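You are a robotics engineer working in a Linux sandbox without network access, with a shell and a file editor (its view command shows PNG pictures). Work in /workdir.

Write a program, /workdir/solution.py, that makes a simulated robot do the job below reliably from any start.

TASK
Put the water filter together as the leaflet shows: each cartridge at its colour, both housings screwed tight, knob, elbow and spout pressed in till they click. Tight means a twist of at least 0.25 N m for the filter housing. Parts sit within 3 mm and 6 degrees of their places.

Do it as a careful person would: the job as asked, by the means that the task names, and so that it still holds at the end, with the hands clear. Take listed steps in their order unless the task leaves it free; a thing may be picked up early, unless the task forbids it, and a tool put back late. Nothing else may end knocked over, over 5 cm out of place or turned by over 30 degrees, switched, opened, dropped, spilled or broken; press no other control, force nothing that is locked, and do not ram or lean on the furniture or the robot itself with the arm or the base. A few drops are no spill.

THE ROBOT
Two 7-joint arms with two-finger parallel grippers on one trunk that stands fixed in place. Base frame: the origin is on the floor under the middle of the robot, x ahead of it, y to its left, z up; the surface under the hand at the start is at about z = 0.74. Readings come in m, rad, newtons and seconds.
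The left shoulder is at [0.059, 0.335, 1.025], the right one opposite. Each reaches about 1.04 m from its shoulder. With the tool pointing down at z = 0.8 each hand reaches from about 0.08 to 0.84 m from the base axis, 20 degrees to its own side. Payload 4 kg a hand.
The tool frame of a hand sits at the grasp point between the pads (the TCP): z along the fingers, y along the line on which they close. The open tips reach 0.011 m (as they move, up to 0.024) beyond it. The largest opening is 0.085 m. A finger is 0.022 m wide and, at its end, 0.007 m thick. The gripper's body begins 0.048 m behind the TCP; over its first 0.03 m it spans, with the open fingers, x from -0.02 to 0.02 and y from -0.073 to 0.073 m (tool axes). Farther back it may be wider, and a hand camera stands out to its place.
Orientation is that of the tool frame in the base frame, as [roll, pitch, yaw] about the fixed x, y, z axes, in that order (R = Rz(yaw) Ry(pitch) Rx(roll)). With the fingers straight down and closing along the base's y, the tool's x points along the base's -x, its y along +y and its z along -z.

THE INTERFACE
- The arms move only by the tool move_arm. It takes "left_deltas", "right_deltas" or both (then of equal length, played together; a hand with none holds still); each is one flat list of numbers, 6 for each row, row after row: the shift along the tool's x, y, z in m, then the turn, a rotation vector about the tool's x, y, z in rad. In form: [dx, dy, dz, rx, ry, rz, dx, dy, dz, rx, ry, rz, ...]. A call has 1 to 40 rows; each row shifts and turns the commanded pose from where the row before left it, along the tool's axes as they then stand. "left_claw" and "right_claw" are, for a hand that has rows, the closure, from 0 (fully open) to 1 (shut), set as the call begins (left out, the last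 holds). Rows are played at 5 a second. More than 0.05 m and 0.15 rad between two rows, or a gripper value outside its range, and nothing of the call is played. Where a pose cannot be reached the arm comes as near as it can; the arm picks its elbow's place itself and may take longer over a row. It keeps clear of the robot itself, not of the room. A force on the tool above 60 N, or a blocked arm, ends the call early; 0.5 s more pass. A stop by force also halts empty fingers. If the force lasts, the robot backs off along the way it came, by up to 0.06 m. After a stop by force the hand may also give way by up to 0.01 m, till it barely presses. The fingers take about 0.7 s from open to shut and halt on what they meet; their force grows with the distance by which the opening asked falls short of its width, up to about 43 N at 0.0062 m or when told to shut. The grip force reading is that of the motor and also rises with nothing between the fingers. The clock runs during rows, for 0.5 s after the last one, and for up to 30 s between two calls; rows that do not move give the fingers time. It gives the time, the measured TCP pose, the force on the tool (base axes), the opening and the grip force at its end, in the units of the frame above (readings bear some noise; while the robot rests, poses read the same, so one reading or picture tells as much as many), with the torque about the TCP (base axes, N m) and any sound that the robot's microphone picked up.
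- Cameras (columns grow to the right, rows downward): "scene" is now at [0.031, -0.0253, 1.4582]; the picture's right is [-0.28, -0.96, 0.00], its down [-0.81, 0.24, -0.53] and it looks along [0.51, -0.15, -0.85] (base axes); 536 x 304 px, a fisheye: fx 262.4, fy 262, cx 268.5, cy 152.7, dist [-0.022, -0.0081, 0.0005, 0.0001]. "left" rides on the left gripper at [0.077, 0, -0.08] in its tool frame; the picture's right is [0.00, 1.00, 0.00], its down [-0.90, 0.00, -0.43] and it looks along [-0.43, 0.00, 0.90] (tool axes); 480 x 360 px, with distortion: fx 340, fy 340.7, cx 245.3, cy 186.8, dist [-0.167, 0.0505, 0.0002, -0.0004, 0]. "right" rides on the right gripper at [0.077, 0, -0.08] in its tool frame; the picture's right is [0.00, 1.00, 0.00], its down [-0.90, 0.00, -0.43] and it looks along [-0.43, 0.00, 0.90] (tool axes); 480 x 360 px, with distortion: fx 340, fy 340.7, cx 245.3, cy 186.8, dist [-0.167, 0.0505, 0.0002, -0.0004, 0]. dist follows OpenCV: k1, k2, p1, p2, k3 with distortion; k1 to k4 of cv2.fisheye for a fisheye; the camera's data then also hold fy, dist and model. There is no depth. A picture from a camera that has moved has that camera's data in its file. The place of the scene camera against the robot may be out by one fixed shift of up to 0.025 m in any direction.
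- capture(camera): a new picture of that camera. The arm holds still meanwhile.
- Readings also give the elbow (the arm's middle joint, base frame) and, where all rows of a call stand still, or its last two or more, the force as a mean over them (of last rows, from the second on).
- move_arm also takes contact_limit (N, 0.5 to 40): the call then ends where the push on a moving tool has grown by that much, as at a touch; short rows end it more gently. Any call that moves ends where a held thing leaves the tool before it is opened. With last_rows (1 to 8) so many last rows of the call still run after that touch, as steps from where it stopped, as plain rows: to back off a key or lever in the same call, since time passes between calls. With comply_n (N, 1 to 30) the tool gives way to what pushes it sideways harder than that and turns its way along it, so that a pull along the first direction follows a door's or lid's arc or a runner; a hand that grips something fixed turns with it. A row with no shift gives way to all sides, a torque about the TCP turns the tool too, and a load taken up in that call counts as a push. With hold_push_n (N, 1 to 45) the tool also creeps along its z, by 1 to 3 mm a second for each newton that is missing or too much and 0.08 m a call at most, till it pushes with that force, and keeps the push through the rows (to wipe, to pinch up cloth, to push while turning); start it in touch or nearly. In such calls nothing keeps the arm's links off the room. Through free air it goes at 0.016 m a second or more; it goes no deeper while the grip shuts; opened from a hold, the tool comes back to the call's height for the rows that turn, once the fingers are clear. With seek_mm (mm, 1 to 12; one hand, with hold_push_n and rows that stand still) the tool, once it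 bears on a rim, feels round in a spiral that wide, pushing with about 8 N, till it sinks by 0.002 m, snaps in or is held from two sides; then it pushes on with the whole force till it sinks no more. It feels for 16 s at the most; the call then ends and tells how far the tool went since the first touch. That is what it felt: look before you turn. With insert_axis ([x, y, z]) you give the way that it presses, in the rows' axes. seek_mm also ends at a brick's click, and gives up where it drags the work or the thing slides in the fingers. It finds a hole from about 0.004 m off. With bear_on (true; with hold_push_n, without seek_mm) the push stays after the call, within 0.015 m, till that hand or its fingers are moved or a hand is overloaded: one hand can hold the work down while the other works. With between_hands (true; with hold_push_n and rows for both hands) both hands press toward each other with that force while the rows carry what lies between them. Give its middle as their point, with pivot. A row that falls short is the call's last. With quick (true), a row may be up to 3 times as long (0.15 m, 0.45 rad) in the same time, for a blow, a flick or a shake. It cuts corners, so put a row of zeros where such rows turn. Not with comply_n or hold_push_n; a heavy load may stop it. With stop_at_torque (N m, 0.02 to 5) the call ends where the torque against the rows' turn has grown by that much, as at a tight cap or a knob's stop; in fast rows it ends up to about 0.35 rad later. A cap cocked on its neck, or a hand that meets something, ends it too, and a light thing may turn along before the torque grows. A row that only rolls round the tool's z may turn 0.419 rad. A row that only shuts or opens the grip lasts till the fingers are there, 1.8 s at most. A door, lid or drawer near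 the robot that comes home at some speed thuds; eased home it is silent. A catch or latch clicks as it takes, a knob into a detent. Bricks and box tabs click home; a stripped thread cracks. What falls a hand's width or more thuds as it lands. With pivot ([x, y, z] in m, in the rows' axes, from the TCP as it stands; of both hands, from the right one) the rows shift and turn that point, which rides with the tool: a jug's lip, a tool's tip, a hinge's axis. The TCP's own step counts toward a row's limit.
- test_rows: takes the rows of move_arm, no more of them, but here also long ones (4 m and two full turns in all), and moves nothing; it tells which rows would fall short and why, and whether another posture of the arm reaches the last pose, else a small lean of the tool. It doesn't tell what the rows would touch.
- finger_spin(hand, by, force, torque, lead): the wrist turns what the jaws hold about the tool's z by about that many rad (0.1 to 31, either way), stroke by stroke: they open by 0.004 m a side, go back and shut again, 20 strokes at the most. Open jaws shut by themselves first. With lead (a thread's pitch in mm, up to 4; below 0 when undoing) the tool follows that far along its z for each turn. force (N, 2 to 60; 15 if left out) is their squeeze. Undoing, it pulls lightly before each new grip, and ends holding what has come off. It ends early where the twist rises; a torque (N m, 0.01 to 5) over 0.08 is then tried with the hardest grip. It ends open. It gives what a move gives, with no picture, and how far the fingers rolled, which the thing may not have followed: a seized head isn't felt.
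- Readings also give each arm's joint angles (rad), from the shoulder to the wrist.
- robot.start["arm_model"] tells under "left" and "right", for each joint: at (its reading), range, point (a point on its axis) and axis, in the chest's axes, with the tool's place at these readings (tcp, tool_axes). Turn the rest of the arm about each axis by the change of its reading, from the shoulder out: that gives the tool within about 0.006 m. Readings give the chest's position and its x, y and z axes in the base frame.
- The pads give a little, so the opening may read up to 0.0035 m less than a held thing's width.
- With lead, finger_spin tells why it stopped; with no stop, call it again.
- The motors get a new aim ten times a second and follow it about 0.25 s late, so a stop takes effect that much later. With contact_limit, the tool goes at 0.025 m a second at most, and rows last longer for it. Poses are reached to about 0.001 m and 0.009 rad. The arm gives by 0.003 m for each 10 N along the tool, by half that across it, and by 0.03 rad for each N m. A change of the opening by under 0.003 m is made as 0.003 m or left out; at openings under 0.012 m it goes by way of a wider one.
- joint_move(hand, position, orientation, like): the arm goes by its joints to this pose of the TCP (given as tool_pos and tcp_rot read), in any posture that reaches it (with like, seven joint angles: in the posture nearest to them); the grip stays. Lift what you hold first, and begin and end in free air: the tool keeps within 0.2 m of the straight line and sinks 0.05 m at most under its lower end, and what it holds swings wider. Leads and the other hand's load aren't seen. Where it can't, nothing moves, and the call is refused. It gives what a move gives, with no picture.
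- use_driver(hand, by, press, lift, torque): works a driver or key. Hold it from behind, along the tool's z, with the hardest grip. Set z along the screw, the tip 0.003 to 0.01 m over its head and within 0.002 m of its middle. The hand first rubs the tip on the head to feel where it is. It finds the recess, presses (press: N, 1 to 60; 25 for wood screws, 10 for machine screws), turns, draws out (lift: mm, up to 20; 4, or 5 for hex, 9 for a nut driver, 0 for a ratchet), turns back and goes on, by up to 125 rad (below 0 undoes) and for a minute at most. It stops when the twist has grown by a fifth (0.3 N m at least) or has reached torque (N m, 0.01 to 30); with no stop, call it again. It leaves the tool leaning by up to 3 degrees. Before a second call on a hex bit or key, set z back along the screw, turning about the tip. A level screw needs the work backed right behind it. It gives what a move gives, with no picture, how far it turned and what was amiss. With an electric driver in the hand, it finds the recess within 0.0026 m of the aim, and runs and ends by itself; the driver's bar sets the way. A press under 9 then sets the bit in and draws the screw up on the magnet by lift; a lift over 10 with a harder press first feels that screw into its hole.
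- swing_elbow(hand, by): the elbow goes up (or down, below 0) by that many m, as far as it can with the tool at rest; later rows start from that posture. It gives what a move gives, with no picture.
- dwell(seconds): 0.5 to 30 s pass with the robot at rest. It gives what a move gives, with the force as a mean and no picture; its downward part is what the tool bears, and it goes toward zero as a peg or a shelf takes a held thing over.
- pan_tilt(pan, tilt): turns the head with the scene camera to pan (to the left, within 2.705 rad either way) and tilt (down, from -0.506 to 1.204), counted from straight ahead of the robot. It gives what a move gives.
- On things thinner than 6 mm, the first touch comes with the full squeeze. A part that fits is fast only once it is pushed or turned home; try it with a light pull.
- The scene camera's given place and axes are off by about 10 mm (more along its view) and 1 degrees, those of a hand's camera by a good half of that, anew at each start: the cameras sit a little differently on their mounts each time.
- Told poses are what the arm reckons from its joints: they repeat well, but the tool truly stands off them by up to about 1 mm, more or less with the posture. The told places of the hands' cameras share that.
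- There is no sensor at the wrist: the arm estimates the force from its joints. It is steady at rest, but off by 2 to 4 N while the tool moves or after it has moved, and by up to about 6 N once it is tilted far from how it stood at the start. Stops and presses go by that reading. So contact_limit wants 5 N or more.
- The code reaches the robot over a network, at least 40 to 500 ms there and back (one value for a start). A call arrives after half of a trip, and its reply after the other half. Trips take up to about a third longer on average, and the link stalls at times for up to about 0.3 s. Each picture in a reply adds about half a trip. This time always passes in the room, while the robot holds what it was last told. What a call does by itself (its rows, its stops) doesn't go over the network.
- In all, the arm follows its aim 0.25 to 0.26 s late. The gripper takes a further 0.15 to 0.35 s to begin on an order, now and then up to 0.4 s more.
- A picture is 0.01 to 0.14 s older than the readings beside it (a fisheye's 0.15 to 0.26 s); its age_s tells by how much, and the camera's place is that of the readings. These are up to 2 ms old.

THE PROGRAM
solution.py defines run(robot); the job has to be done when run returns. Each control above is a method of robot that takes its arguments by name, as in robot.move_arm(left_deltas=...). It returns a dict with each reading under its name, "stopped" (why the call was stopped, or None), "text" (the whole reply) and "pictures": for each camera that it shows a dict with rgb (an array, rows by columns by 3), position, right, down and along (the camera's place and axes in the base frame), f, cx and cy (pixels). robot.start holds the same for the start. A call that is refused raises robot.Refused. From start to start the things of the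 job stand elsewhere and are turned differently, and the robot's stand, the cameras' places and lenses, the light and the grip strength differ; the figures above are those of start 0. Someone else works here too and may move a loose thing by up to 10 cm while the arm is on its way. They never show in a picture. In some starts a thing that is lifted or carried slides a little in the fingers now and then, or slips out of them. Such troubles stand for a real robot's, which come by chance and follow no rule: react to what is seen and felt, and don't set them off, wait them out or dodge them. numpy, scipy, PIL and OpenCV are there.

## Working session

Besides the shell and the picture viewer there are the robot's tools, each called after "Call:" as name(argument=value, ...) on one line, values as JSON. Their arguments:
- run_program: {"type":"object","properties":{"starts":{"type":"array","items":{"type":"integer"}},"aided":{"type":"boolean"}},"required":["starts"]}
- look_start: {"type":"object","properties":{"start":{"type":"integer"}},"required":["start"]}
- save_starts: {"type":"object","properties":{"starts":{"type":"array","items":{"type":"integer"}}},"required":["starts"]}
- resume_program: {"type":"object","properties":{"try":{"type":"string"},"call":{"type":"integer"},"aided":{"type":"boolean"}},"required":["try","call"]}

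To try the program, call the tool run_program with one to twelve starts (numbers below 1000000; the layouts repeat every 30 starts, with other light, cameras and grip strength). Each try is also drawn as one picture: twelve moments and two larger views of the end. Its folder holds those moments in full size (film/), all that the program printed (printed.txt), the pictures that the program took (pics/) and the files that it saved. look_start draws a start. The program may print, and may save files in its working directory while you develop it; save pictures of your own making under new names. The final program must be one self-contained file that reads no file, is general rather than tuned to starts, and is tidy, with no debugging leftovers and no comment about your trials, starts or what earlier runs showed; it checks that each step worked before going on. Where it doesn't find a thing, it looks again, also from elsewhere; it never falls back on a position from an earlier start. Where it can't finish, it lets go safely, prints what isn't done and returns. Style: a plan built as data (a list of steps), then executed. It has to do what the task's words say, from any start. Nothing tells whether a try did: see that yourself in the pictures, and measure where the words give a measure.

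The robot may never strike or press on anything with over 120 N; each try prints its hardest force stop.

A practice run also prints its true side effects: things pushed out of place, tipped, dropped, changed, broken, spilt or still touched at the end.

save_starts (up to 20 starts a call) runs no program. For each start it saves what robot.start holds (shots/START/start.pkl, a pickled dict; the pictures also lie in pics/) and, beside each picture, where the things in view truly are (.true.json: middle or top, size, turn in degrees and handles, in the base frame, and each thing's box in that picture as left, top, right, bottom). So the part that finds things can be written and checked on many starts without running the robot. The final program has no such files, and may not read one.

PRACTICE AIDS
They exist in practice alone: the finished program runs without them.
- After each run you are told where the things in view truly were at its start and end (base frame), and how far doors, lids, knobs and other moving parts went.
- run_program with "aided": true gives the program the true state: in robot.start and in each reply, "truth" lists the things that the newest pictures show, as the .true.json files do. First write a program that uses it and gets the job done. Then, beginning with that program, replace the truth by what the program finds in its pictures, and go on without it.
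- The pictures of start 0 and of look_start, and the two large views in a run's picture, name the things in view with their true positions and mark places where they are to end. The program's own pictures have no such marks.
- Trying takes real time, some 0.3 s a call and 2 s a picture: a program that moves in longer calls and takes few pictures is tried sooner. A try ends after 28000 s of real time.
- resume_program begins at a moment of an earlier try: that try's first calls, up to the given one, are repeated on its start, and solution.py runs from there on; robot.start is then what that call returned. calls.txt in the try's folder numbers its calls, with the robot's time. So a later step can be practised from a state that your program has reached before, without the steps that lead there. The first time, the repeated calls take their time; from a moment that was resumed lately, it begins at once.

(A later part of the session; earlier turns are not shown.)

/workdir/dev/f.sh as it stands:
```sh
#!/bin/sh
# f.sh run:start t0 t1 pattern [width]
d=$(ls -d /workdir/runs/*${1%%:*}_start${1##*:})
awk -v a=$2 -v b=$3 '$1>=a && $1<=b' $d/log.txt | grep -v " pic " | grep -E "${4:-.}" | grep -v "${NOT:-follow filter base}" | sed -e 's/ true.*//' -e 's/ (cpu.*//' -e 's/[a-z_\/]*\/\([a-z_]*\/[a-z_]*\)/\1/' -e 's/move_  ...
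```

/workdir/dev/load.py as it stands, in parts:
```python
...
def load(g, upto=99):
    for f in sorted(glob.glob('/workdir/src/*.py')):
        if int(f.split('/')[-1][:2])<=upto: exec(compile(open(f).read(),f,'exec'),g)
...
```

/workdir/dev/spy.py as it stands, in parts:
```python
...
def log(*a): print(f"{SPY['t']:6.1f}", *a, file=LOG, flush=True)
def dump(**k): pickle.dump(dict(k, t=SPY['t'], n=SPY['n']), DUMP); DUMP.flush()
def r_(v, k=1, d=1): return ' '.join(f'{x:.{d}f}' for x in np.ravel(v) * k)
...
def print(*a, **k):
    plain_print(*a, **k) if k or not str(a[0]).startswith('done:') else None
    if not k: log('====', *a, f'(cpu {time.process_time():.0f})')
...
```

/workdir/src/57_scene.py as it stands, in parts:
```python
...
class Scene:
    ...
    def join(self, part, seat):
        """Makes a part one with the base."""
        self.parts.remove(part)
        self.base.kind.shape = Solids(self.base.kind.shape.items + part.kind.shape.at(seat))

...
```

```bash
cd /workdir; dev/f.sh 018:134 1225 1420 "locate|shut|====|feel|find" 150 | head -30; grep "find valve" runs/018_start134/log.txt | head -3
```

```text
1225.0 ==== done: housing screwed over the resin cartridge
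1246.6 valve knob locate [126] share 0.28 n 14 moved 0.3 -0.4 -0.1 5.0deg ERR 34.6 -67.1 22.1 tilt 79.5/0
1246.6 valve knob locate [126] share 0.45 n 24 moved 4.2 0.7 2.2 21.7deg ERR 38.5 -65.9 24.1 tilt 98.3/0
1249.5 # 505 feel L 14 c8 | p 200.9 -96.7 114.5 | F -0.6 -1.1 0.6 | w 48.8 g0 
1249.5 ==== knob clicked onto the valve: the left hand met something on its way to the valve knob
1259.5 valve knob locate [127] share 0.32 n 17 moved -0.5 -0.2 -0.3 3.5deg ERR 38.0 -66.1 23.8 tilt 96.4/0
1259.5 valve knob locate [127] share 0.30 n 11 moved -0.3 -0.1 -0.7 3.7deg ERR 38.2 -66.0 23.4 tilt 96.7/0
1263.3 # 510 feel L 14 c8 | p 196.1 -86.9 93.5 | F -2.2 -1.2 0.3 | w 48.8 g0 
1263.3 valve knob locate [127, 128] share 0.30 n 33 moved 0.1 0.2 -0.5 1.7deg ERR 38.1 -66.0 23.3 tilt 95.7/0
1263.3 valve knob locate [127, 128] share 0.37 n 35 moved -0.8 0.9 -4.5 2.5deg ERR 37.2 -65.2 19.4 tilt 95.6/0
1265.8 # 512 feel L 7 c8 | p 200.1 -95.9 61.1 | F -0.5 -1.9 0.6 | w 48.8 g0 
1267.5 # 513 close_in/shut L 1 left_claw=1 | p 198.7 -96.0 61.6 | F -0.3 -4.1 1.1 | w 32.9 g53 
1267.5 ==== knob clicked onto the valve: the left hand closed to 33 mm, not to 25 mm
1280.6 valve knob locate [129] share 0.43 n 23 moved -0.6 0.3 -0.9 2.1deg ERR 37.5 -65.6 22.4 tilt 97.0/0
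1280.6 valve knob locate [129] share 0.44 n 22 moved -0.2 0.7 -2.8 9.7deg ERR 37.8 -65.1 20.5 tilt 100.2/0
1284.3 # 519 feel L 14 c8 | p 195.9 -92.4 95.1 | F -1.8 -1.8 0.5 | w 48.8 g0 
1284.3 valve knob locate [129, 130] share 0.42 n 47 moved 0.1 0.4 -1.5 2.2deg ERR 37.6 -65.2 20.9 tilt 95.5/0
1284.3 valve knob locate [129, 130] share 0.40 n 44 moved -0.3 0.6 -3.2 1.3deg ERR 37.1 -65.0 19.2 tilt 95.8/0
1287.0 # 521 feel L 8 c8 | p 200.2 -98.8 58.9 | F -0.5 -0.6 0.4 | w 48.8 g0 
1288.9 # 522 close_in/shut L 1 left_claw=1 | p 198.4 -99.8 59.9 | F -0.8 -2.3 1.9 | w 32.9 g54 
1288.9 ==== knob clicked onto the valve: the left hand closed to 33 mm, not to 25 mm
1298.0 valve knob locate [131] share 0.37 n 20 moved -0.8 -0.0 -0.2 2.3deg ERR 36.9 -65.3 20.7 tilt 95.4/0
1298.0 valve knob locate [131] share 0.33 n 18 moved -0.6 -0.3 3.8 2.2deg ERR 37.1 -65.5 24.7 tilt 95.3/0
1301.5 # 528 feel L 13 c8 | p 198.3 -83.9 91.4 | F -0.3 -1.8 1.0 | w 48.8 g0 
1301.5 valve knob locate [131, 132] share 0.34 n 37 moved 0.2 0.2 -1.1 1.4deg ERR 37.1 -65.1 19.7 tilt 94.6/0
1301.5 valve knob locate [131, 132] share 0.29 n 30 moved 0.3 0.3 -1.4 1.8deg ERR 37.1 -65.0 19.4 tilt 94.6/0
1304.2 # 530 feel L 8 c8 | p 200.1 -93.1 56.6 | F 0.1 -0.8 0.3 | w 48.8 g0 
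1305.7 # 531 close_in/shut L 1 left_claw=1 | p 199.2 -92.8 57.2 | F -0.9 -3.4 0.9 | w 32.5 g54 
1305.7 ==== knob clicked onto the valve: the left hand closed to 32 mm, not to 25 mm
1314.7 valve knob locate [133] share 0.44 n 23 moved 0.1 0.2 -0.3 1.0deg ERR 37.1 -65.0 19.4 tilt 95.6/0
 113.9   find valve knob 16 rating 0.29 ERR 34.3 -66.8 22.2 tilt 80.6/0 true 718 242 762
1356.7   find valve knob 3 rating 0.17 no truth
1438.7   find valve knob 19 rating 0.20 no truth
```

```bash
cd /workdir; dev/f.sh 018:126 1179 1400 "elbow|shut|====|feel|push|seek" 150 | head -60
```

```text
1206.7 inlet elbow locate [139] share 0.88 n 63 moved -1.3 1.3 0.1 4.2deg ERR 0.0 -0.4 -1.0 tilt 87.5/91 yaw 0.9
1210.5 # 543 feel L 13 c8 | p 174.5 -77.6 71.5 | F -0.7 0.2 0.0 | w 66.4 g0 
1210.5 inlet elbow locate [139, 140] share 0.86 n 143 moved 0.0 -0.0 0.5 3.6deg ERR 0.0 -0.4 -0.6 tilt 89.6/91 yaw 0.3
1213.0 # 545 feel L 7 c8 | p 170.2 -78.9 36.4 | F -0.7 -0.4 1.1 | w 66.4 g0 
1215.1 # 546 close_in/shut L 1 left_claw=1 | p 170.4 -78.7 36.3 | F -0.3 0.0 0.8 | w 44.0 g49 
1216.6 # 547 feel L 4 c12 | p 170.7 -79.2 51.8 | F 0.2 0.3 -1.9 | w 44.0 g48 
1231.0 inlet elbow mg [141, 142] share 0.74 n 110 moved -0.9 -0.2 -0.3 3.0deg ERR -1.0 -1.8 -0.8 tilt 52.8/53 yaw -0.3
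1234.9 # 555 feel R 12 c8 | p -134.6 198.8 297.6 | F 2.6 0.5 -2.7 | w 33.2 g0 
1234.9 inlet elbow mg [143, 144] share 0.71 n 120 moved -0.1 -0.5 -0.1 0.3deg ERR -1.1 -2.2 -0.8 tilt 53.0/53 yaw -0.6
1237.7 # 558 feel R 6 c8 | p -110.0 200.0 280.6 | F 0.6 1.7 -1.9 | w 33.2 g0 
1239.1 # 559 close_in/shut R 1 right_claw=1 | p -109.7 200.4 281.1 | F 0.2 2.0 -1.2 | w 11.2 g49 
1254.8 inlet elbow mg [145, 146] share 0.83 n 63 moved 0.9 1.7 -0.7 5.9deg ERR 0.4 -0.3 0.1 tilt 5.7/0 yaw -1.2
1260.9 # 567 feel R 8 c8 | p -139.1 14.3 120.6 | F 1.6 0.7 -2.0 | w 11.2 g49 
1260.9 inlet elbow mg [147, 148] share 0.67 n 57 moved 0.5 0.2 0.1 1.6deg ERR -0.0 0.3 -0.0 tilt 0.9/5 yaw -2.3
1265.4 # 570 feel R 1 c8 | p -137.7 13.9 119.1 | F 1.2 1.4 -3.0 | w 11.2 g49 
1265.4 inlet elbow mg [149, 150] share 0.73 n 57 moved 0.1 -0.6 0.3 1.2deg ERR -0.2 0.2 0.0 tilt 0.5/5 yaw -1.4
1270.6 # 573 feel R 5 c8 | p -137.9 14.3 112.4 | F 0.9 -0.3 -3.5 | w 10.8 g49 STOP 4
1273.6 # 574 lower/seek R 6 hold_push_n=9 seek_mm=3.50 | p -140.6 12.4 108.7 | F -0.8 0.1 -2.6 | w 0.0 g34 STOP 6
1273.6 ==== elbow clicked into the blue port: the inlet elbow slipped out of the fingers
1301.0 find inlet elbow 3 rating 0.19 no truth
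1373.5 find inlet elbow 19 rating 0.31 ERR -0.4 -4.4 1.1 tilt 16.7/0 yaw 0.5
1382.3 inlet elbow locate [170] share 0.84 n 34 moved -0.5 -0.7 -0.2 1.8deg ERR -0.8 -5.1 0.9 tilt 16.1/0 yaw 1.2
1385.9 # 624 feel R 13 c8 | p -110.4 9.4 136.8 | F 0.8 0.5 -2.3 | w 38.7 g0 
1385.9 inlet elbow locate [170, 171] share 0.77 n 57 moved -0.4 1.7 -0.4 6.4deg ERR -1.2 -3.5 0.5 tilt 10.8/0 yaw 0.1
1388.4 # 626 feel R 7 c8 | p -109.1 10.0 102.6 | F 2.2 -0.1 -1.6 | w 38.7 g0 
1389.9 # 627 close_in/shut R 1 right_claw=1 | p -108.9 10.5 102.7 | F 0.5 -0.6 -1.3 | w 14.3 g49 
1391.3 # 628 feel R 4 c12 | p -109.0 11.1 102.7 | F -0.1 -0.5 -2.5 | w 14.3 g49 STOP 4
1392.8 ==== elbow clicked into the blue port: the inlet elbow is held fast
```

```bash
cd /workdir; grep -h HEARD runs/018_start126/log.txt | cut -c1-30,100-260; echo; dev/f.sh 018:129 1218 1500 "elbow|shut|====|feel|push|seek" 150 | sed -n 8,42p;  grep -h HEARD runs/018_start129/log.txt | sed 's/|.*HEARD/ /'
```

```text
1175.5 # 531 insert/push L mov25.5 g49  HEARD snap
1273.6 # 574 insert/lower/seek.8 0.1 -2.6 | M 0.03 -0.26 -0.16 | w 0.0 g34 STOP stopped in row 6 (right hand): it sank and bears again, or is held fro HEARD snap

1281.1 # 569 feel R 13 c8 | p -30.6 168.6 280.8 | F -0.3 2.0 -1.1 | w 33.6 g0 
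1281.1 inlet elbow mg [135, 136] share 0.80 n 133 moved -0.1 0.4 0.4 4.8deg ERR 0.4 0.4 0.5 tilt 54.3/55 yaw -3.9
1284.3 # 572 feel R 7 c8 | p -6.7 176.8 265.0 | F -0.5 2.8 -2.2 | w 33.6 g0 
1285.8 # 573 close_in/shut R 1 right_claw=1 | p -7.5 176.7 264.5 | F 0.0 1.0 -2.3 | w 11.6 g43 
1294.3 ==== elbow clicked into the blue port: the inlet elbow slipped out of the fingers
1312.7 find inlet elbow 3 rating 0.10 no truth
1387.7 find inlet elbow 19 rating 0.60 ERR 0.9 0.3 -2.3 tilt 81.8/91 yaw -0.3
1402.8 inlet elbow locate [156] share 0.85 n 58 moved -0.1 0.1 -0.1 3.5deg ERR 0.8 0.4 -2.4 tilt 85.0/91 yaw -0.4
1406.8 # 626 feel L 14 c8 | p 193.3 84.8 70.7 | F 0.5 -1.6 1.5 | w 41.6 g0 
1406.8 inlet elbow locate [156, 157] share 0.83 n 141 moved 0.2 0.0 0.1 3.4deg ERR 0.9 0.4 -2.3 tilt 85.0/91 yaw -0.2
1409.7 # 628 feel L 8 c8 | p 181.1 85.8 38.1 | F 0.2 -0.6 3.0 | w 41.6 g0 
1411.2 # 629 close_in/shut L 1 left_claw=1 | p 181.3 87.3 38.9 | F -4.0 -0.4 6.5 | w 18.0 g43 
1413.3 # 630 feel L 3 c12 | p 180.3 86.2 52.3 | F -0.2 -2.5 -0.8 | w 18.0 g43 
1422.5 inlet elbow mg [158, 159] share 0.77 n 135 moved 0.4 -0.1 0.5 9.7deg ERR 0.5 -0.5 -0.3 tilt 66.6/68 yaw -1.9
1426.6 # 637 feel R 12 c8 | p 30.5 164.3 221.4 | F 0.7 1.8 -2.6 | w 38.8 g0 
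1426.6 inlet elbow mg [160, 161] share 0.70 n 128 moved 0.2 0.2 0.1 0.8deg ERR 0.6 -0.4 -0.2 tilt 67.3/68 yaw -2.6
1429.7 # 640 feel R 6 c8 | p 54.3 176.8 210.2 | F 1.0 1.7 -2.1 | w 38.8 g0 
1431.1 # 641 close_in/shut R 1 right_claw=1 | p 53.5 177.2 210.0 | F -0.2 1.8 -2.6 | w 14.8 g43 
1458.7 inlet elbow mg [162, 163] share 0.65 n 68 moved 1.0 1.6 0.0 3.8deg ERR 0.2 0.6 0.7 tilt 1.9/0 yaw -0.7
1465.2 # 651 feel R 8 c8 | p -107.4 12.3 120.0 | F 0.5 -0.2 -0.7 | w 14.4 g43 
1465.2 inlet elbow mg [165] share 0.95 n 24 moved 1.9 -1.6 -1.6 1.7deg ERR 2.6 -1.5 -1.3 tilt 1.0/2 yaw -2.7
1470.3 # 654 feel R 1 c8 | p -106.6 14.3 120.8 | F 0.7 -0.4 -0.3 | w 14.4 g43 
1470.3 inlet elbow mg [167] share 0.91 n 25 moved 1.1 -0.9 0.1 2.6deg ERR 4.1 -2.8 -0.7 tilt 2.4/2 yaw -3.4
1475.6 # 657 feel R 1 c8 | p -105.5 14.4 122.2 | F 0.2 0.3 0.0 | w 14.4 g43 
1475.6 inlet elbow mg [169] share 1 n 26 moved 2.2 -2.4 -1.6 2.7deg ERR 5.6 -4.1 -2.4 tilt 0.6/4 yaw -6.0
1480.5 # 660 feel R 1 c8 | p -104.8 17.2 123.6 | F -1.6 0.8 -0.2 | w 14.4 g43 
1480.5 inlet elbow mg [171] share 0.93 n 26 moved 0.4 -1.1 -0.5 3.6deg ERR 5.9 -5.6 -2.3 tilt 3.5/4 yaw -5.4
1485.4 # 663 feel R 1 c8 | p -104.0 16.1 123.3 | F -0.1 0.9 -0.9 | w 14.4 g43 
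1487.1 # 664 feel R 5 c8 | p -104.7 16.3 116.5 | F -0.6 1.3 -0.6 | w 14.4 g43 STOP 5
1206.9 # 544 click_in/push L move_ 1    snap
1294.3 # 577 insert/travel/swing R joint     thud
1515.3 # 680 insert/push R move_ 1    snap
```

```bash
cd /workdir; dev/f.sh 018:133 1302 1560 "elbow|shut|====|feel|push|seek" 150 | head -64;  grep -h HEARD runs/018_start133/log.txt | sed 's/|.*HEARD/ /'
```

```text
1388.3 find inlet elbow 16 rating 0.59 ERR 2.5 0.8 -0.6 tilt 95.1/91 yaw -0.8
1405.6 inlet elbow locate [186] share 0.86 n 61 moved -0.3 -0.1 0.4 1.4deg ERR 2.2 0.6 -0.2 tilt 94.8/91 yaw -0.2
1409.1 # 638 feel L 13 c8 | p 159.8 -157.4 55.0 | F -1.8 0.9 0.9 | w 41.3 g0 
1409.1 inlet elbow locate [186, 187] share 0.83 n 124 moved -2.1 -1.4 1.8 0.6deg ERR 0.1 -0.8 1.6 tilt 95.1/91 yaw -0.4
1411.6 # 640 feel L 7 c8 | p 168.4 -168.8 34.9 | F -1.5 1.3 1.5 | w 41.3 g0 STOP 7
1411.6 ==== elbow clicked into the blue port: the left hand met something on its way to the inlet elbow
1419.9 inlet elbow locate [188] share 0.84 n 63 moved 0.2 0.2 0.4 2.2deg ERR 0.3 -0.5 2.1 tilt 96.5/91 yaw -1.0
1423.6 # 645 feel L 14 c8 | p 167.4 -163.4 60.6 | F -2.4 -0.2 0.5 | w 41.3 g0 
1423.6 inlet elbow locate [188, 189] share 0.75 n 134 moved 0.2 0.3 -0.7 0.9deg ERR 0.5 -0.2 1.4 tilt 95.7/91 yaw -1.3
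1426.3 # 647 feel L 7 c8 | p 172.2 -171.6 35.8 | F -0.1 0.5 2.0 | w 41.3 g0 STOP 7
1426.3 ==== elbow clicked into the blue port: the left hand met something on its way to the inlet elbow
1443.0 inlet elbow locate [190] share 0.88 n 70 moved 0.9 0.2 -0.3 1.9deg ERR 1.4 -0.0 1.0 tilt 97.6/91 yaw -1.1
1446.6 # 652 feel L 14 c8 | p 161.1 -164.5 60.5 | F -4.6 -1.6 -0.9 | w 41.3 g0 
1446.6 inlet elbow locate [190, 191] share 0.82 n 163 moved -0.2 -0.2 1.6 3.1deg ERR 1.1 -0.2 2.6 tilt 100.3/91 yaw -0.3
1449.0 # 654 feel L 7 c8 | p 171.5 -175.3 34.8 | F -7.3 -2.5 3.4 | w 41.6 g1 
1449.0 ==== elbow clicked into the blue port: the left hand met something on its way to the inlet elbow
1457.3 inlet elbow locate [192] share 0.98 n 80 moved -0.0 -0.1 0.2 2.6deg ERR 1.1 -0.3 2.7 tilt 102.8/91 yaw -0.3
1460.9 # 659 feel L 14 c8 | p 160.1 -158.0 55.9 | F -1.0 -1.0 -1.6 | w 41.3 g0 
1460.9 inlet elbow locate [192, 193] share 0.88 n 174 moved 0.2 0.2 -0.3 0.6deg ERR 1.3 -0.0 2.4 tilt 103.4/91 yaw -0.2
1463.3 # 661 feel L 7 c8 | p 172.0 -175.0 31.6 | F 0.1 0.0 0.3 | w 41.3 g0 
1464.6 # 662 close_in/shut L 1 left_claw=1 | p 172.5 -174.3 29.9 | F -1.7 -0.1 -2.5 | w 18.0 g46 
1466.0 # 663 feel L 4 c12 | p 172.2 -174.2 45.1 | F -1.2 -0.1 -1.3 | w 18.0 g47 
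1488.8 inlet elbow mg [194, 195] share 0.52 n 90 moved 1.5 1.1 1.1 6.6deg ERR 1.6 2.0 1.3 tilt 74.8/61 yaw -4.4
1492.3 # 673 feel R 12 c8 | p 66.6 127.5 179.0 | F -2.2 -1.8 -0.2 | w 38.8 g0 
1492.3 inlet elbow mg [196, 197] share 0.50 n 92 moved 0.1 0.2 0.2 1.6deg ERR 1.7 2.1 1.5 tilt 75.8/61 yaw -4.8
1492.3 inlet elbow mg [196, 197] share 0.58 n 105 moved -1.2 -1.3 -1.7 19.2deg ERR 0.5 0.8 -0.2 tilt 60.6/61 yaw -1.0
1495.1 # 676 feel R 7 c8 | p 93.4 128.3 163.7 | F -1.9 -0.2 0.4 | w 38.8 g0 
1496.5 # 677 close_in/shut R 1 right_claw=1 | p 92.6 127.6 164.4 | F -1.4 -2.4 1.8 | w 15.2 g47 
1530.3 inlet elbow mg [198, 199] share 0.66 n 59 moved 0.6 -2.0 -0.9 7.1deg ERR -2.7 -0.3 1.5 tilt 6.8/5 yaw -8.0
1535.8 # 689 feel R 8 c8 | p -109.7 8.1 121.1 | F -2.9 -2.2 0.1 | w 14.4 g47 
1535.8 inlet elbow mg [200, 201] share 0.77 n 57 moved -0.1 -0.1 -2.0 1.9deg ERR -1.9 -0.9 -0.2 tilt 1.4/3 yaw -8.5
1540.2 # 692 feel R 1 c8 | p -108.5 8.5 122.7 | F -2.3 -2.1 -0.9 | w 14.4 g47 
1540.2 inlet elbow mg [202, 203] share 0.78 n 55 moved -0.0 0.1 0.5 3.6deg ERR -2.5 -0.3 -0.5 tilt 3.5/2 yaw -7.7
1544.4 # 695 feel R 1 c8 | p -108.0 9.5 122.1 | F -2.1 -1.2 -0.4 | w 14.4 g46 
1544.4 inlet elbow mg [204, 205] share 0.82 n 62 moved 0.6 0.7 -0.4 9.1deg ERR -1.7 0.6 -0.0 tilt 2.8/2 yaw 1.5
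1548.8 # 698 feel R 2 c8 | p -110.5 8.9 123.2 | F -3.1 -2.2 0.6 | w 14.4 g47 
1548.8 inlet elbow mg [206, 207] share 0.90 n 59 moved 0.5 -0.4 0.2 1.6deg ERR -0.6 -0.3 0.1 tilt 1.2/1 yaw 2.3
1553.1 # 701 feel R 1 c8 | p -109.8 8.9 123.1 | F -2.4 -2.2 1.3 | w 14.0 g47 
1555.0 # 702 feel R 5 c8 | p -109.7 8.3 105.4 | F -2.4 -1.4 1.7 | w 14.0 g47 STOP 5
1555.8 # 703 insert/push R 1 | p -109.7 8.3 105.3 | F -3.1 -1.6 4.3 | w 14.0 g46 
1556.5 # 704 insert/push R 1 | p -109.7 8.2 105.2 | F -3.5 -1.7 5.8 | w 14.0 g47 
1557.3 # 705 insert/push R 1 | p -109.6 8.2 105.2 | F -4.7 -2.2 8.9 | w 14.0 g47 
1558.1 # 706 insert/push R 1 | p -109.7 8.4 105.1 | F -3.2 -1.4 10.1 | w 14.0 g46 
1558.9 # 707 insert/push R 1 | p -109.7 8.3 105.0 | F -4.4 -2.0 13.3 | w 14.0 g47 
1559.6 # 708 insert/push R 1 | p -109.7 8.3 105.0 | F -4.4 -1.8 14.9 | w 14.0 g47 
1291.2 # 588 click_in/push L move_ 1    snap
1593.8 # 737 click_in/push R move_ 1    snap
```

```bash
cd /workdir; dev/f.sh 018:133 1560 1640 "elbow|shut|====|feel|push|seek" 150 | grep -v "insert/push" | head -30; echo; dev/f.sh 018:129 1487 1545 "elbow|shut|====|feel|push|seek" 150 | sed -n '1,4p;18,30p'
```

```text
1568.1 inlet elbow inspect [208, 209] share 0.92 n 56 moved -1.2 -0.5 0.6 2.7deg ERR 0.9 0.1 0.7 tilt 0.5/0 yaw 2.2
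1568.1 inlet elbow inspect [208, 209] share 0.92 n 56 moved -0.2 0.2 1.1 2.9deg ERR 0.8 0.1 0.7 tilt 0.3/0 yaw 1.8
1584.5 # 725 feel R 14 c8 | p -103.9 12.1 114.4 | F -2.3 -2.0 5.9 | w 0.0 g37 
1585.3 # 726 click_in/push R 1 | p -104.0 11.8 114.3 | F -3.6 -1.9 9.3 | w 0.0 g37 
1586.0 # 727 click_in/push R 1 | p -104.0 11.9 114.3 | F -3.3 -1.9 10.0 | w 0.0 g37 
1586.8 # 728 click_in/push R 1 | p -104.0 11.8 114.2 | F -4.1 -2.2 13.2 | w 0.0 g37 
1587.6 # 729 click_in/push R 1 | p -103.9 11.7 114.2 | F -4.6 -2.5 14.9 | w 0.0 g37 
1588.3 # 730 click_in/push R 1 | p -104.0 11.4 114.3 | F -5.5 -2.8 17.2 | w 0.0 g37 
1589.1 # 731 click_in/push R 1 | p -103.9 11.6 114.3 | F -4.9 -2.8 19.1 | w 0.0 g37 
1589.9 # 732 click_in/push R 1 | p -104.1 11.6 114.2 | F -4.9 -2.4 20.6 | w 0.0 g37 
1590.6 # 733 click_in/push R 1 | p -103.9 11.3 114.2 | F -5.1 -3.0 22.3 | w 0.0 g37 
1591.4 # 734 click_in/push R 1 | p -103.9 11.6 114.2 | F -4.3 -3.1 24.1 | w 0.0 g37 
1592.3 # 735 click_in/push R 1 | p -103.8 11.5 114.0 | F -4.5 -3.2 26.6 | w 0.0 g37 
1593.1 # 736 click_in/push R 1 | p -103.7 11.1 114.0 | F -4.8 -3.3 27.8 | w 0.0 g37 
1593.8 # 737 click_in/push R 1 | p -104.0 12.1 113.2 | F -7.3 -3.9 31.0 | w 0.0 g37 HEARD snap
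1594.6 # 738 click_in/push R 1 | p -104.2 12.4 113.4 | F -2.3 -3.1 8.2 | w 0.0 g37 
1601.6 inlet elbow inspect [211, 212] share 0.81 n 60 moved -1.2 0.4 -1.6 4.8deg ERR -0.5 0.8 0.3 tilt 2.9/0 yaw -2.0
1601.6 inlet elbow inspect [211, 212] share 0.83 n 54 moved 0.3 1.6 -0.9 11.9deg ERR 1.3 1.7 -0.2 tilt 7.7/0 yaw 13.5
1601.6 ==== elbow clicked into the blue port: the inlet elbow is not home
1615.1 inlet elbow locate [213] share 0.94 n 29 moved -2.7 -0.0 -0.8 17.5deg ERR -1.5 1.7 -1.0 tilt 7.2/0 yaw -3.9
1618.8 # 747 feel R 14 c8 | p -111.7 11.9 135.2 | F -3.0 -3.2 0.6 | w 38.8 g0 
1618.8 inlet elbow locate [213, 214] share 0.77 n 55 moved -0.7 0.2 -0.9 2.0deg ERR -2.2 1.9 -1.9 tilt 6.3/0 yaw -2.7
1621.3 # 749 feel R 8 c8 | p -106.3 13.3 99.4 | F -2.0 -1.1 -0.1 | w 38.8 g0 
1622.7 # 750 close_in/shut R 1 right_claw=1 | p -107.1 11.6 100.0 | F 0.2 -0.4 0.4 | w 14.9 g46 
1624.1 # 751 feel R 4 c12 | p -106.8 14.2 99.9 | F -4.9 -2.5 0.7 | w 14.9 g47 STOP 4
1625.3 ==== elbow clicked into the blue port: the inlet elbow is held fast
1631.0 inlet elbow locate [215] share 0.97 n 34 moved -2.6 0.3 -0.5 0.4deg ERR -1.8 2.2 -2.4 tilt 5.9/0 yaw -1.7
1634.7 # 757 feel R 14 c8 | p -109.6 15.2 133.4 | F -2.6 -2.1 0.5 | w 38.4 g0 
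1634.7 inlet elbow locate [215, 216] share 0.80 n 61 moved -0.2 0.3 -0.4 0.5deg ERR -2.0 2.5 -2.8 tilt 6.3/0 yaw -1.6
1637.2 # 759 feel R 8 c8 | p -105.9 14.8 98.4 | F -2.7 -1.2 0.9 | w 38.4 g0 

1487.1 # 664 feel R 5 c8 | p -104.7 16.3 116.5 | F -0.6 1.3 -0.6 | w 14.4 g43 STOP 5
1501.3 # 665 lower/seek R 6 hold_push_n=9 seek_mm=3.50 | p -109.2 11.7 103.4 | F -0.4 0.4 1.6 | w 14.4 g43 STOP 6
1502.2 # 666 feel R 1 c8 | p -108.9 10.7 103.6 | F 1.4 0.3 2.2 | w 14.4 g43 
1503.2 # 667 insert/push R 1 | p -108.9 10.8 103.6 | F 2.2 0.4 3.8 | w 14.4 g42 
1516.2 # 681 insert/push R 1 | p -108.3 11.5 101.9 | F 1.6 1.1 2.5 | w 14.4 g43 
1519.0 inlet elbow inspect [172, 173] share 0.91 n 62 moved -3.1 3.6 3.8 9.3deg ERR 1.6 0.1 -0.3 tilt 2.0/0 yaw 0.5
1519.0 inlet elbow inspect [172, 173] share 0.94 n 64 moved 1.4 -0.2 -0.3 9.1deg ERR 1.4 0.3 -0.2 tilt 1.6/0 yaw 0.6
1519.0 ==== elbow clicked into the blue port: the inlet elbow is not home
1532.1 inlet elbow locate [174] share 0.94 n 32 moved -0.8 -0.8 -0.1 0.1deg ERR 0.6 -0.5 -0.4 tilt 1.6/0 yaw 0.8
1535.9 # 690 feel R 13 c8 | p -103.7 14.1 134.9 | F -0.3 1.0 -0.2 | w 38.0 g0 
1535.9 inlet elbow locate [174, 175] share 0.77 n 60 moved 0.3 0.2 0.8 0.2deg ERR 0.9 -0.3 0.4 tilt 1.6/0 yaw 1.0
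1538.7 # 692 feel R 7 c8 | p -105.7 12.6 102.1 | F -0.5 1.0 -0.9 | w 38.0 g0 
1540.0 # 693 close_in/shut R 1 right_claw=1 | p -105.8 13.1 102.5 | F -2.9 0.1 0.1 | w 15.2 g43 
1541.4 # 694 feel R 3 c12 | p -106.1 11.8 102.3 | F -0.1 -1.3 -0.6 | w 15.2 g43 STOP 3
1542.9 ==== elbow clicked into the blue port: the inlet elbow is held fast
```

```bash
cd /workdir; cat > dev/bm.py <<'EOF'
# true base moves per run: prints the log lines between two looks where the true base changed
import sys,re,glob,pickle,numpy as np
for a in sys.argv[1:]:
    run,k=a.split(':'); d=glob.glob(f'/workdir/runs/*{run}_start{k}')[0]
    f=open(d+'/dump.pkl','rb'); last=None; print('--',a)
    L=[l for l in open(d+'/log.txt') if ' # ' in l and ' pic ' not in l]
    while True:
        try: x=pickle.load(f)
        except EOFError: break
        if x['what']!='view': continue
        b=[t for t in x['truth'] or [] if t['name']=='filter base']
        if not b: continue
        now=np.r_[np.array(b[0]['centre'][:2])*1000,b[0]['yaw']]
        if last is not None and np.abs(now-last[0]).max()>1.2:
            acts=[]
            for l in L:
                w=l.split()
                if last[1]<float(w[0])<=x['t']:
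                    n=w[3].replace('/play','').split('/'); n='/'.join(n[-2:]) if n[-1] not in('swing',) else 'swing'
                    if n not in acts: acts.append(n)
            print(f"  {last[1]:.0f}-{x['t']:.0f}", np.round(now-last[0],1), ' '.join(acts)[:130])
        last=now,x['t']
EOF
python3 dev/bm.py 018:125 018:126 018:128 018:129 018:133 018:134
```

```text
-- 018:125
  707-853 [ 2. -2.  0.] screw_tight/feel screw_tight/shut screw_tight screw_tight/jaws leave/slide swing
  1043-1251 [-2.  2.  0.] screw_tight/feel screw_tight/shut screw_tight screw_tight/jaws leave/slide swing
-- 018:126
  874-1086 [ 0.  4. -3.] screw_tight/feel screw_tight/shut screw_tight screw_tight/jaws leave/slide swing
-- 018:128
  1731-1757 [ 13. -46.   4.] line_up/feel lower/feel lower/seek recover/jaws recover swing
-- 018:129
  545-778 [-1.  2. -2.] screw_tight/feel screw_tight/shut screw_tight screw_tight/jaws leave/slide swing
-- 018:133
  659-828 [2. 0. 0.] screw_tight/feel screw_tight/shut screw_tight screw_tight/jaws leave/slide swing
  1635-1646 [-2.  0.  0.] close_in/feel close_in/shut take/feel take/jaws recover swing
  1650-1661 [-2.  1. -1.] close_in/feel close_in/shut take/feel take/jaws recover swing
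-- 018:134
  658-861 [-3.  0. -5.] screw_tight/feel screw_tight/shut screw_tight screw_tight/jaws leave/slide swing
  1047-1225 [-4. -1. -2.] screw_tight/feel screw_tight/shut screw_tight screw_tight/jaws leave/slide swing
```

```bash
cd /workdir; dev/f.sh 018:128 1700 1760 "elbow|shut|====|feel|push|seek|recover" 170 | tail -12; grep -E "^17[45].*seek" runs/018_start128/log.txt | cut -c100-; sed -n '/lower/p' /dev/null; grep -n "seek" runs/018_start128/calls.txt | tail -2 | cut -c1-900; M=s/x/x/ dev/f.sh 018:134 835 861 "screw" 170
```

```text
1721.9 # 738 feel L 1 c8 | p -131.2 3.9 122.6 | F -1.7 0.1 2.8 | w 11.1 g56 
1721.9 inlet elbow mg [228, 229] share 0.76 n 72 moved -0.4 -0.3 -0.2 4.5deg ERR 0.1 -1.1 -0.9 tilt 3.9/4 yaw 3.3
1726.3 # 741 feel L 1 c8 | p -133.5 7.2 122.3 | F -1.0 0.7 1.4 | w 11.1 g57 
1726.3 inlet elbow mg [230, 231] share 0.70 n 63 moved -0.4 -0.2 0.2 4.5deg ERR -0.4 -1.4 -0.0 tilt 1.4/1 yaw 7.1
1730.6 # 744 feel L 1 c8 | p -134.8 10.4 120.9 | F 0.3 -0.6 1.8 | w 11.1 g57 
1730.6 inlet elbow mg [232, 233] share 0.82 n 66 moved -0.8 0.2 1.1 7.8deg ERR -0.9 -0.9 1.3 tilt 8.0/1 yaw 7.2
1735.4 # 747 feel L 2 c8 | p -137.3 13.9 118.0 | F -0.1 1.1 0.8 | w 11.1 g57 
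1737.0 # 748 feel L 5 c8 | p -137.9 14.5 113.5 | F -1.9 1.8 2.9 | w 11.1 g57 STOP 4
1743.1 # 749 lower/seek L 6 hold_push_n=9 seek_mm=3.50 | p -142.3 15.7 109.5 | F -1.1 1.9 1.4 | w 0.0 g45 STOP 6
1743.1 ==== elbow clicked into the blue port: the inlet elbow slipped out of the fingers
1744.9 # 750 recover/jaws L 1 left_claw=0.61 | p -143.3 16.1 109.8 | F -2.6 -0.8 -0.2 | w 32.7 g0 
1746.3 # 751 recover L 3 | p -137.2 5.7 156.2 | F -0.3 1.0 1.7 | w 32.7 g0 
.1 1.9 1.4 | M -0.15 0.07 -0.06 | w 0.0 g45 STOP stopped in row 6 (left hand): the held thing left the tool; the comman 
 835.8 # 326 screw_tight/jaws R 1 right_claw=0.29 | p -43.4 23.3 149.8 | F 1.2 -0.6 0.4 | M 0.11 0.20 -0.10 | w 60.8 g0 
 839.9 # 327 screw_tight R 17 | p -33.5 5.6 150.3 | F 1.6 3.4 -0.7 | M 0.19 -0.02 -0.06 | w 60.8 g2 
 841.8 # 328 screw_tight/shut R 1 right_claw=1 | p -27.3 7.8 153.1 | F -0.9 10.6 2.0 | M -0.20 -0.02 -0.17 | w 48.1 g53 
 846.4 # 329 screw_tight R 16 ST | p -56.8 19.4 154.6 | F -21.3 -8.6 16.6 | M 0.40 1.25 0.41 | w 48.1 g52 
 849.2 # 330 screw_tight/jaws R 1 right_claw=0.29 | p -56.6 21.9 153.0 | F 1.5 -0.7 0.0 | M 0.04 0.19 0.05 | w 60.4 g0 
 853.2 # 331 screw_tight R 17 | p -43.6 -0.8 144.7 | F 1.2 -0.7 0.5 | M 0.27 0.18 0.12 | w 60.4 g0 
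 854.2 # 332 slide R 2 | p -43.7 -0.2 205.4 | F -1.1 -0.2 -1.6 | M 0.10 -0.19 -0.12 | w 60.4 g0 
 861.0 ==== housing screwed over the pleated cartridge: the filter housing is not home
```

```bash
cd /workdir; M=s/x/x/ dev/f.sh 018:134 640 836 "screw_tight" 150 | grep -v jaws | awk 'NR<16 || NR%6<3' | cut -c1-135; dev/f.sh 018:128 1743 1790 "elbow|base" 170 | head; NOT=zzz dev/f.sh 018:128 1743 1830 "filter base" 170 | head -5
```

```text
 653.2 # 263 travel/swing R joint | p -136.4 -53.4 197.8 | F -0.2 0.0 -2.0 | M 0.27 0.16 0.19 | w 60.0 g0 
 655.7 # 264 travel/swing R joint | p 2.7 6.7 280.9 | F 1.8 -0.4 -1.4 | M 0.19 0.32 0 | w 60.0 g0 
 657.8 # 265 travel/swing R joint | p -45.6 11.2 211.1 | F 0.5 0.5 0.5 | M 0.08 0.06 0.02 | w 60.0 g0 
 662.5 # 267 feel R 14 c8 | p -44.7 12.5 150.8 | F 0.5 0.5 2.0 | M -0.17 0.00 -0.05 | w 60.0 g0 
 664.4 # 268 screw_tight/shut R 1 right_claw=1 | p -44.4 12.3 151.6 | F 0.6 0.7 2.1 | M -0.19 0.02 0.01 | w 48.8 g54 
 668.2 # 269 screw_tight R 16 ST | p -46.7 14.5 150.8 | F -5.4 -3.1 6.3 | M 0.02 0.07 0.03 | w 48.8 g53 
 674.0 # 271 screw_tight R 17 | p -43.4 9.8 149.9 | F 2.3 -1.5 -0.2 | M 0.19 0.28 -0.02 | w 60.4 g0 
 675.8 # 272 screw_tight/shut R 1 right_claw=1 | p -43.7 9.6 150.0 | F 2.3 -1.5 0.2 | M 0.18 0.27 -0.01 | w 48.1 g53 
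 680.0 # 273 screw_tight R 16 ST | p -49.3 15.0 149.7 | F -6.5 -6.0 1.3 | M 0.12 0.32 -0.09 | w 48.1 g53 
 685.5 # 275 screw_tight R 17 | p -40.4 8.9 152.0 | F 0.4 0.4 1.2 | M -0.12 -0.08 0.16 | w 60.8 g0 
 687.4 # 276 screw_tight/shut R 1 right_claw=1 | p -43.0 7.9 152.2 | F 1.3 -1.3 2.5 | M -0.10 0.14 -0.05 | w 48.5 g52 
 691.2 # 277 screw_tight R 16 ST | p -51.1 15.6 151.6 | F -7.7 -12.1 7.2 | M 0.24 0.42 0.20 | w 48.5 g52 
 696.9 # 279 screw_tight R 17 | p -36.6 9.0 148.9 | F 1.3 -1.5 0.3 | M -0.08 0.08 0 | w 61.2 g1 
 698.8 # 280 screw_tight/shut R 1 right_claw=1 | p -42.3 7.1 151.3 | F 1.0 -9.1 4.4 | M -0.04 -0.05 0.18 | w 48.8 g53 
 702.6 # 281 screw_tight R 16 ST | p -50.6 15.8 150.3 | F -5.9 -16.7 8.8 | M -0.06 0.35 0 | w 48.8 g54 
 714.2 # 285 screw_tight R 16 ST | p -50.1 15.8 149.9 | F -7.8 -17.4 6.6 | M 0.04 0.41 0.01 | w 48.5 g53 
 719.9 # 287 screw_tight R 17 | p -35.2 10.4 149.5 | F 0.8 -4.5 -1.9 | M -0.06 0.06 0.04 | w 61.6 g3 
 721.8 # 288 screw_tight/shut R 1 right_claw=1 | p -41.3 7.8 152.1 | F 3.3 -8.9 2.1 | M -0.40 0.24 0.10 | w 47.7 g53 
 736.9 # 293 screw_tight R 16 ST | p -47.2 15.6 149.9 | F -4.9 -15.7 5.5 | M -0.16 0.09 0.03 | w 47.7 g53 
 742.6 # 295 screw_tight R 17 | p -34.3 11.4 149.7 | F 0.1 -3.3 -0.3 | M 0.10 0.01 -0.07 | w 61.2 g2 
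 744.5 # 296 screw_tight/shut R 1 right_claw=1 | p -40.4 9.8 152.2 | F -0.1 -9.7 2.0 | M -0.36 0.14 0.19 | w 47.7 g52 
 759.6 # 301 screw_tight R 16 ST | p -45.6 14.8 147.7 | F -4.1 -5.1 0.0 | M -0.03 -0.04 0.18 | w 48.8 g53 
 765.3 # 303 screw_tight R 17 | p -42.3 10.3 152.2 | F 1.3 0.3 -0.6 | M -0.04 0.13 0.20 | w 60.4 g0 
 767.2 # 304 screw_tight/shut R 1 right_claw=1 | p -40.6 10.5 153.4 | F -0.5 1.5 1.8 | M 0.01 0.21 -0.15 | w 48.8 g54 
 783.4 # 309 screw_tight R 16 ST | p -45.7 13.9 149.2 | F -6.4 3.1 3.5 | M -0.06 0.06 0.06 | w 47.7 g54 
 789.4 # 311 screw_tight R 17 | p -46.9 7.9 150.3 | F 1.0 3.5 -0.6 | M 0.15 -0.05 0.01 | w 61.2 g2 
 791.4 # 312 screw_tight/shut R 1 right_claw=1 | p -41.3 9.7 152.9 | F -0.1 7.7 2.5 | M 0.61 0.02 -0.06 | w 48.8 g53 
 807.0 # 317 screw_tight R 16 ST | p -53.1 15.1 147.9 | F -7.7 -0.6 4.1 | M 0.66 0.28 0.08 | w 47.7 g53 
 813.0 # 319 screw_tight R 17 | p -46.6 5.7 151.7 | F 2.2 0.4 -0.5 | M 0.04 0.38 0.05 | w 60.8 g0 
 814.7 # 320 screw_tight/shut R 1 right_claw=1 | p -45.7 5.8 152.2 | F -0.1 1.3 1.0 | M 0.17 0.17 -0.11 | w 48.5 g54 
 833.2 # 325 screw_tight R 16 ST | p -43.7 21.3 150.6 | F -12.4 -12.3 7.8 | M -0.29 0.62 0.29 | w 47.7 g53 
1743.1 ==== elbow clicked into the blue port: the inlet elbow slipped out of the fingers
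1777.2 find inlet elbow 3 rating 0.45 ERR 0.5 1.4 6.7 tilt 94.6/91 yaw 1.9
1787.4 inlet elbow locate [237] share 0.72 n 54 moved -1.4 0.2 -0.2 4.3deg ERR -0.8 1.6 6.6 tilt 90.5/91 yaw -0.3
```

```bash
cd /workdir; awk '$1>=1743 && $1<=1790' runs/018_start128/log.txt | cut -c1-150 | grep -v follow | head -24; grep -n "base" runs/018_start128/log.txt | awk '$2>1740 || $1>1740' | sed -n 1,1p >/dev/null; NOT=zzz dev/f.sh 018:128 1790 2000 "filter base" 170 | head -4
```

```text
1743.1 # 749 insert/lower/seek L move_ 6 hold_push_n=9.00 seek_mm=3.50 | p -142.3 15.7 109.5 | F -1.1 1.9 1.4 | M -0.15 0.07 -0.06 | w 0.0 g45 STOP st
1743.1 ==== elbow clicked into the blue port: the inlet elbow slipped out of the fingers (cpu 335)
1744.9 # 750 recover/jaws L move_ 1 left_claw=0.61 | p -143.3 16.1 109.8 | F -2.6 -0.8 -0.2 | M 0.17 -0.20 0.14 | w 32.7 g0  
1746.3 # 751 recover/play L move_ 3  | p -137.2 5.7 156.2 | F -0.3 1.0 1.7 | M 0.04 0.08 -0.06 | w 32.7 g0  
1750.7 # 752 park/travel/swing/swing R joint   | p 452.5 -109.4 293.1 | F 3.1 -1.1 -1.7 | M -0.01 -0.02 -0.18 | w 27.3 g0  
1755.0 # 753 park/travel/swing/swing R joint   | p 442.4 -307.1 390.6 | F 3.0 -0.9 -1.2 | M 0.05 0.23 -0.09 | w 27.3 g0  
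1757.0 # 754 watch/aim_camera/travel/swing L joint   | p -181.4 -24.9 194.7 | F 0.1 -1.2 2.0 | M 0.20 0.18 -0.01 | w 32.7 g0  
1757.0 # 755 find_lost/views_round/view pic 234 left
1759.8 # 756 watch/aim_camera/travel/swing L joint   | p -177.5 -52.8 346.8 | F 0.1 -1.4 0.9 | M 0.20 0.27 0.07 | w 32.7 g0  
1770.4 # 757 watch/aim_camera/travel/swing L joint   | p -19.8 -196.8 176.6 | F 0.5 -0.6 1.5 | M -0.10 0.25 0.13 | w 32.7 g0  
1770.4 # 758 find_lost/views_round/view pic 235 left
1772.9 # 759 watch/aim_camera/travel/swing L joint   | p -21.7 -249.5 291.0 | F -0.9 -0.3 1.7 | M -0.14 0.17 0.03 | w 32.7 g0  
1777.2 # 760 watch/aim_camera/travel/swing L joint   | p -155.8 36.0 205.7 | F -2.6 0.5 2.0 | M 0.25 -0.11 0.15 | w 32.7 g0  
1777.2 # 761 find_lost/views_round/view pic 236 left
1777.2   find inlet elbow 3 rating 0.45 ERR 0.5 1.4 6.7 tilt 94.6/91 yaw 1.9 true 793 120 760
1783.8 # 762 fetch/take/jaws L move_ 1 left_claw=0.52 | p -155.5 35.9 206.2 | F -2.6 1.3 1.5 | M 0.12 -0.04 0.16 | w 40.8 g0  
1787.4 # 763 fetch/take/travel/swing L joint   | p -195.3 33.3 130.6 | F -1.1 0.6 1.7 | M 0.12 0.13 -0.13 | w 40.8 g0  
1787.4 # 764 take/close_in/locate/view pic 237 left
1943.0 filter base look_at_seat_base [250] share 0.04 n 14 moved 0.3 2.0 -0.0 0.0deg ERR -13.0 46.4 0.7 tilt 0.0/0 yaw -4.6
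1943.0 filter base look_at_seat_base [250] share 0.62 n 48 moved 13.7 -44.6 -0.0 4.1deg ERR 0.4 -0.2 0.7 tilt 0.0/0 yaw -0.5
1943.0 filter base look_at_seat_base [251] share 0.14 n 106 moved 3.0 1.8 -0.0 0.2deg ERR -10.4 46.2 0.7 tilt 0.0/0 yaw -4.8
1943.0 filter base look_at_seat_base [251] share 0.15 n 110 moved 3.5 2.0 -0.0 0.2deg ERR -9.9 46.4 0.7 tilt 0.0/0 yaw -4.8
```

```bash
cd /workdir; awk '$1>=1660 && $1<=1712' runs/018_start128/log.txt | grep swing | cut -c1-110; sed -n 750,756p runs/018_start128/calls.txt | cut -c1-300; ls runs/018_start128/pics | sed -n '460,474p' | tr '\n' ' '; ls runs/018_start128/film
```

```text
1660.3 # 715 hand_over/travel/swing R joint   | p 83.6 -245.0 193.2 | F 0.4 -3.3 -1.7 | M 0.59 0.00 -0.22 | w 
1669.1 # 717 hand_over/travel/swing L joint   | p -38.0 -238.7 256.3 | F -0.3 3.0 1.1 | M 0.20 0.33 -0.08 | w 
1685.3 # 727 insert/park/travel/swing R joint   | p 443.2 -308.4 390.1 | F 1.5 0.1 -2.0 | M 0.03 0.05 0.16 | w
1688.7 # 728 insert/travel/swing L joint   | p -3.3 -228.4 474.6 | F -1.3 1.2 1.2 | M 0.18 0.19 0.02 | w 11.1 
1694.6 # 729 insert/travel/swing L joint   | p -134.0 6.9 156.5 | F -1.3 -0.7 1.7 | M 0.33 0.00 0.11 | w 11.1 
1702.2 # 730 aim_camera/travel/swing/swing R joint   | p 447.7 -140.2 329.8 | F 2.6 -0.8 -0.1 | M -0.02 -0.14 
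1709.2 # 731 aim_camera/travel/swing/swing R joint   | p -4.7 -109.2 240.6 | F 1.6 -1.7 -0.5 | M 0.14 -0.32 0.
1711.1 # 732 watch/aim_camera/travel/swing R joint   | p -63.8 -71.6 127.2 | F 0.2 -0.9 -0.5 | M -0.01 -0.27 0
750 1750.7 s joint_move
751 1755.0 s joint_move
752 1757.0 s joint_move
753 1757.3 s capture
754 1759.8 s joint_move
755 1770.4 s joint_move
756 1770.8 s capture
742_right.png 744_left.json 744_left.png 757_left.json 757_left.png 758_right.json 758_right.png 763_right.json 763_right.png 765_right.json 765_right.png 773_left.json 773_left.png 774_right.json 774_right.png 00_0s.png
01_71s.png
02_157s.png
03_259s.png
04_379s.png
05_582s.png
06_805s.png
07_1167s.png
08_1365s.png
09_1679s.png
10_1966s.png
11_2300s.png
```

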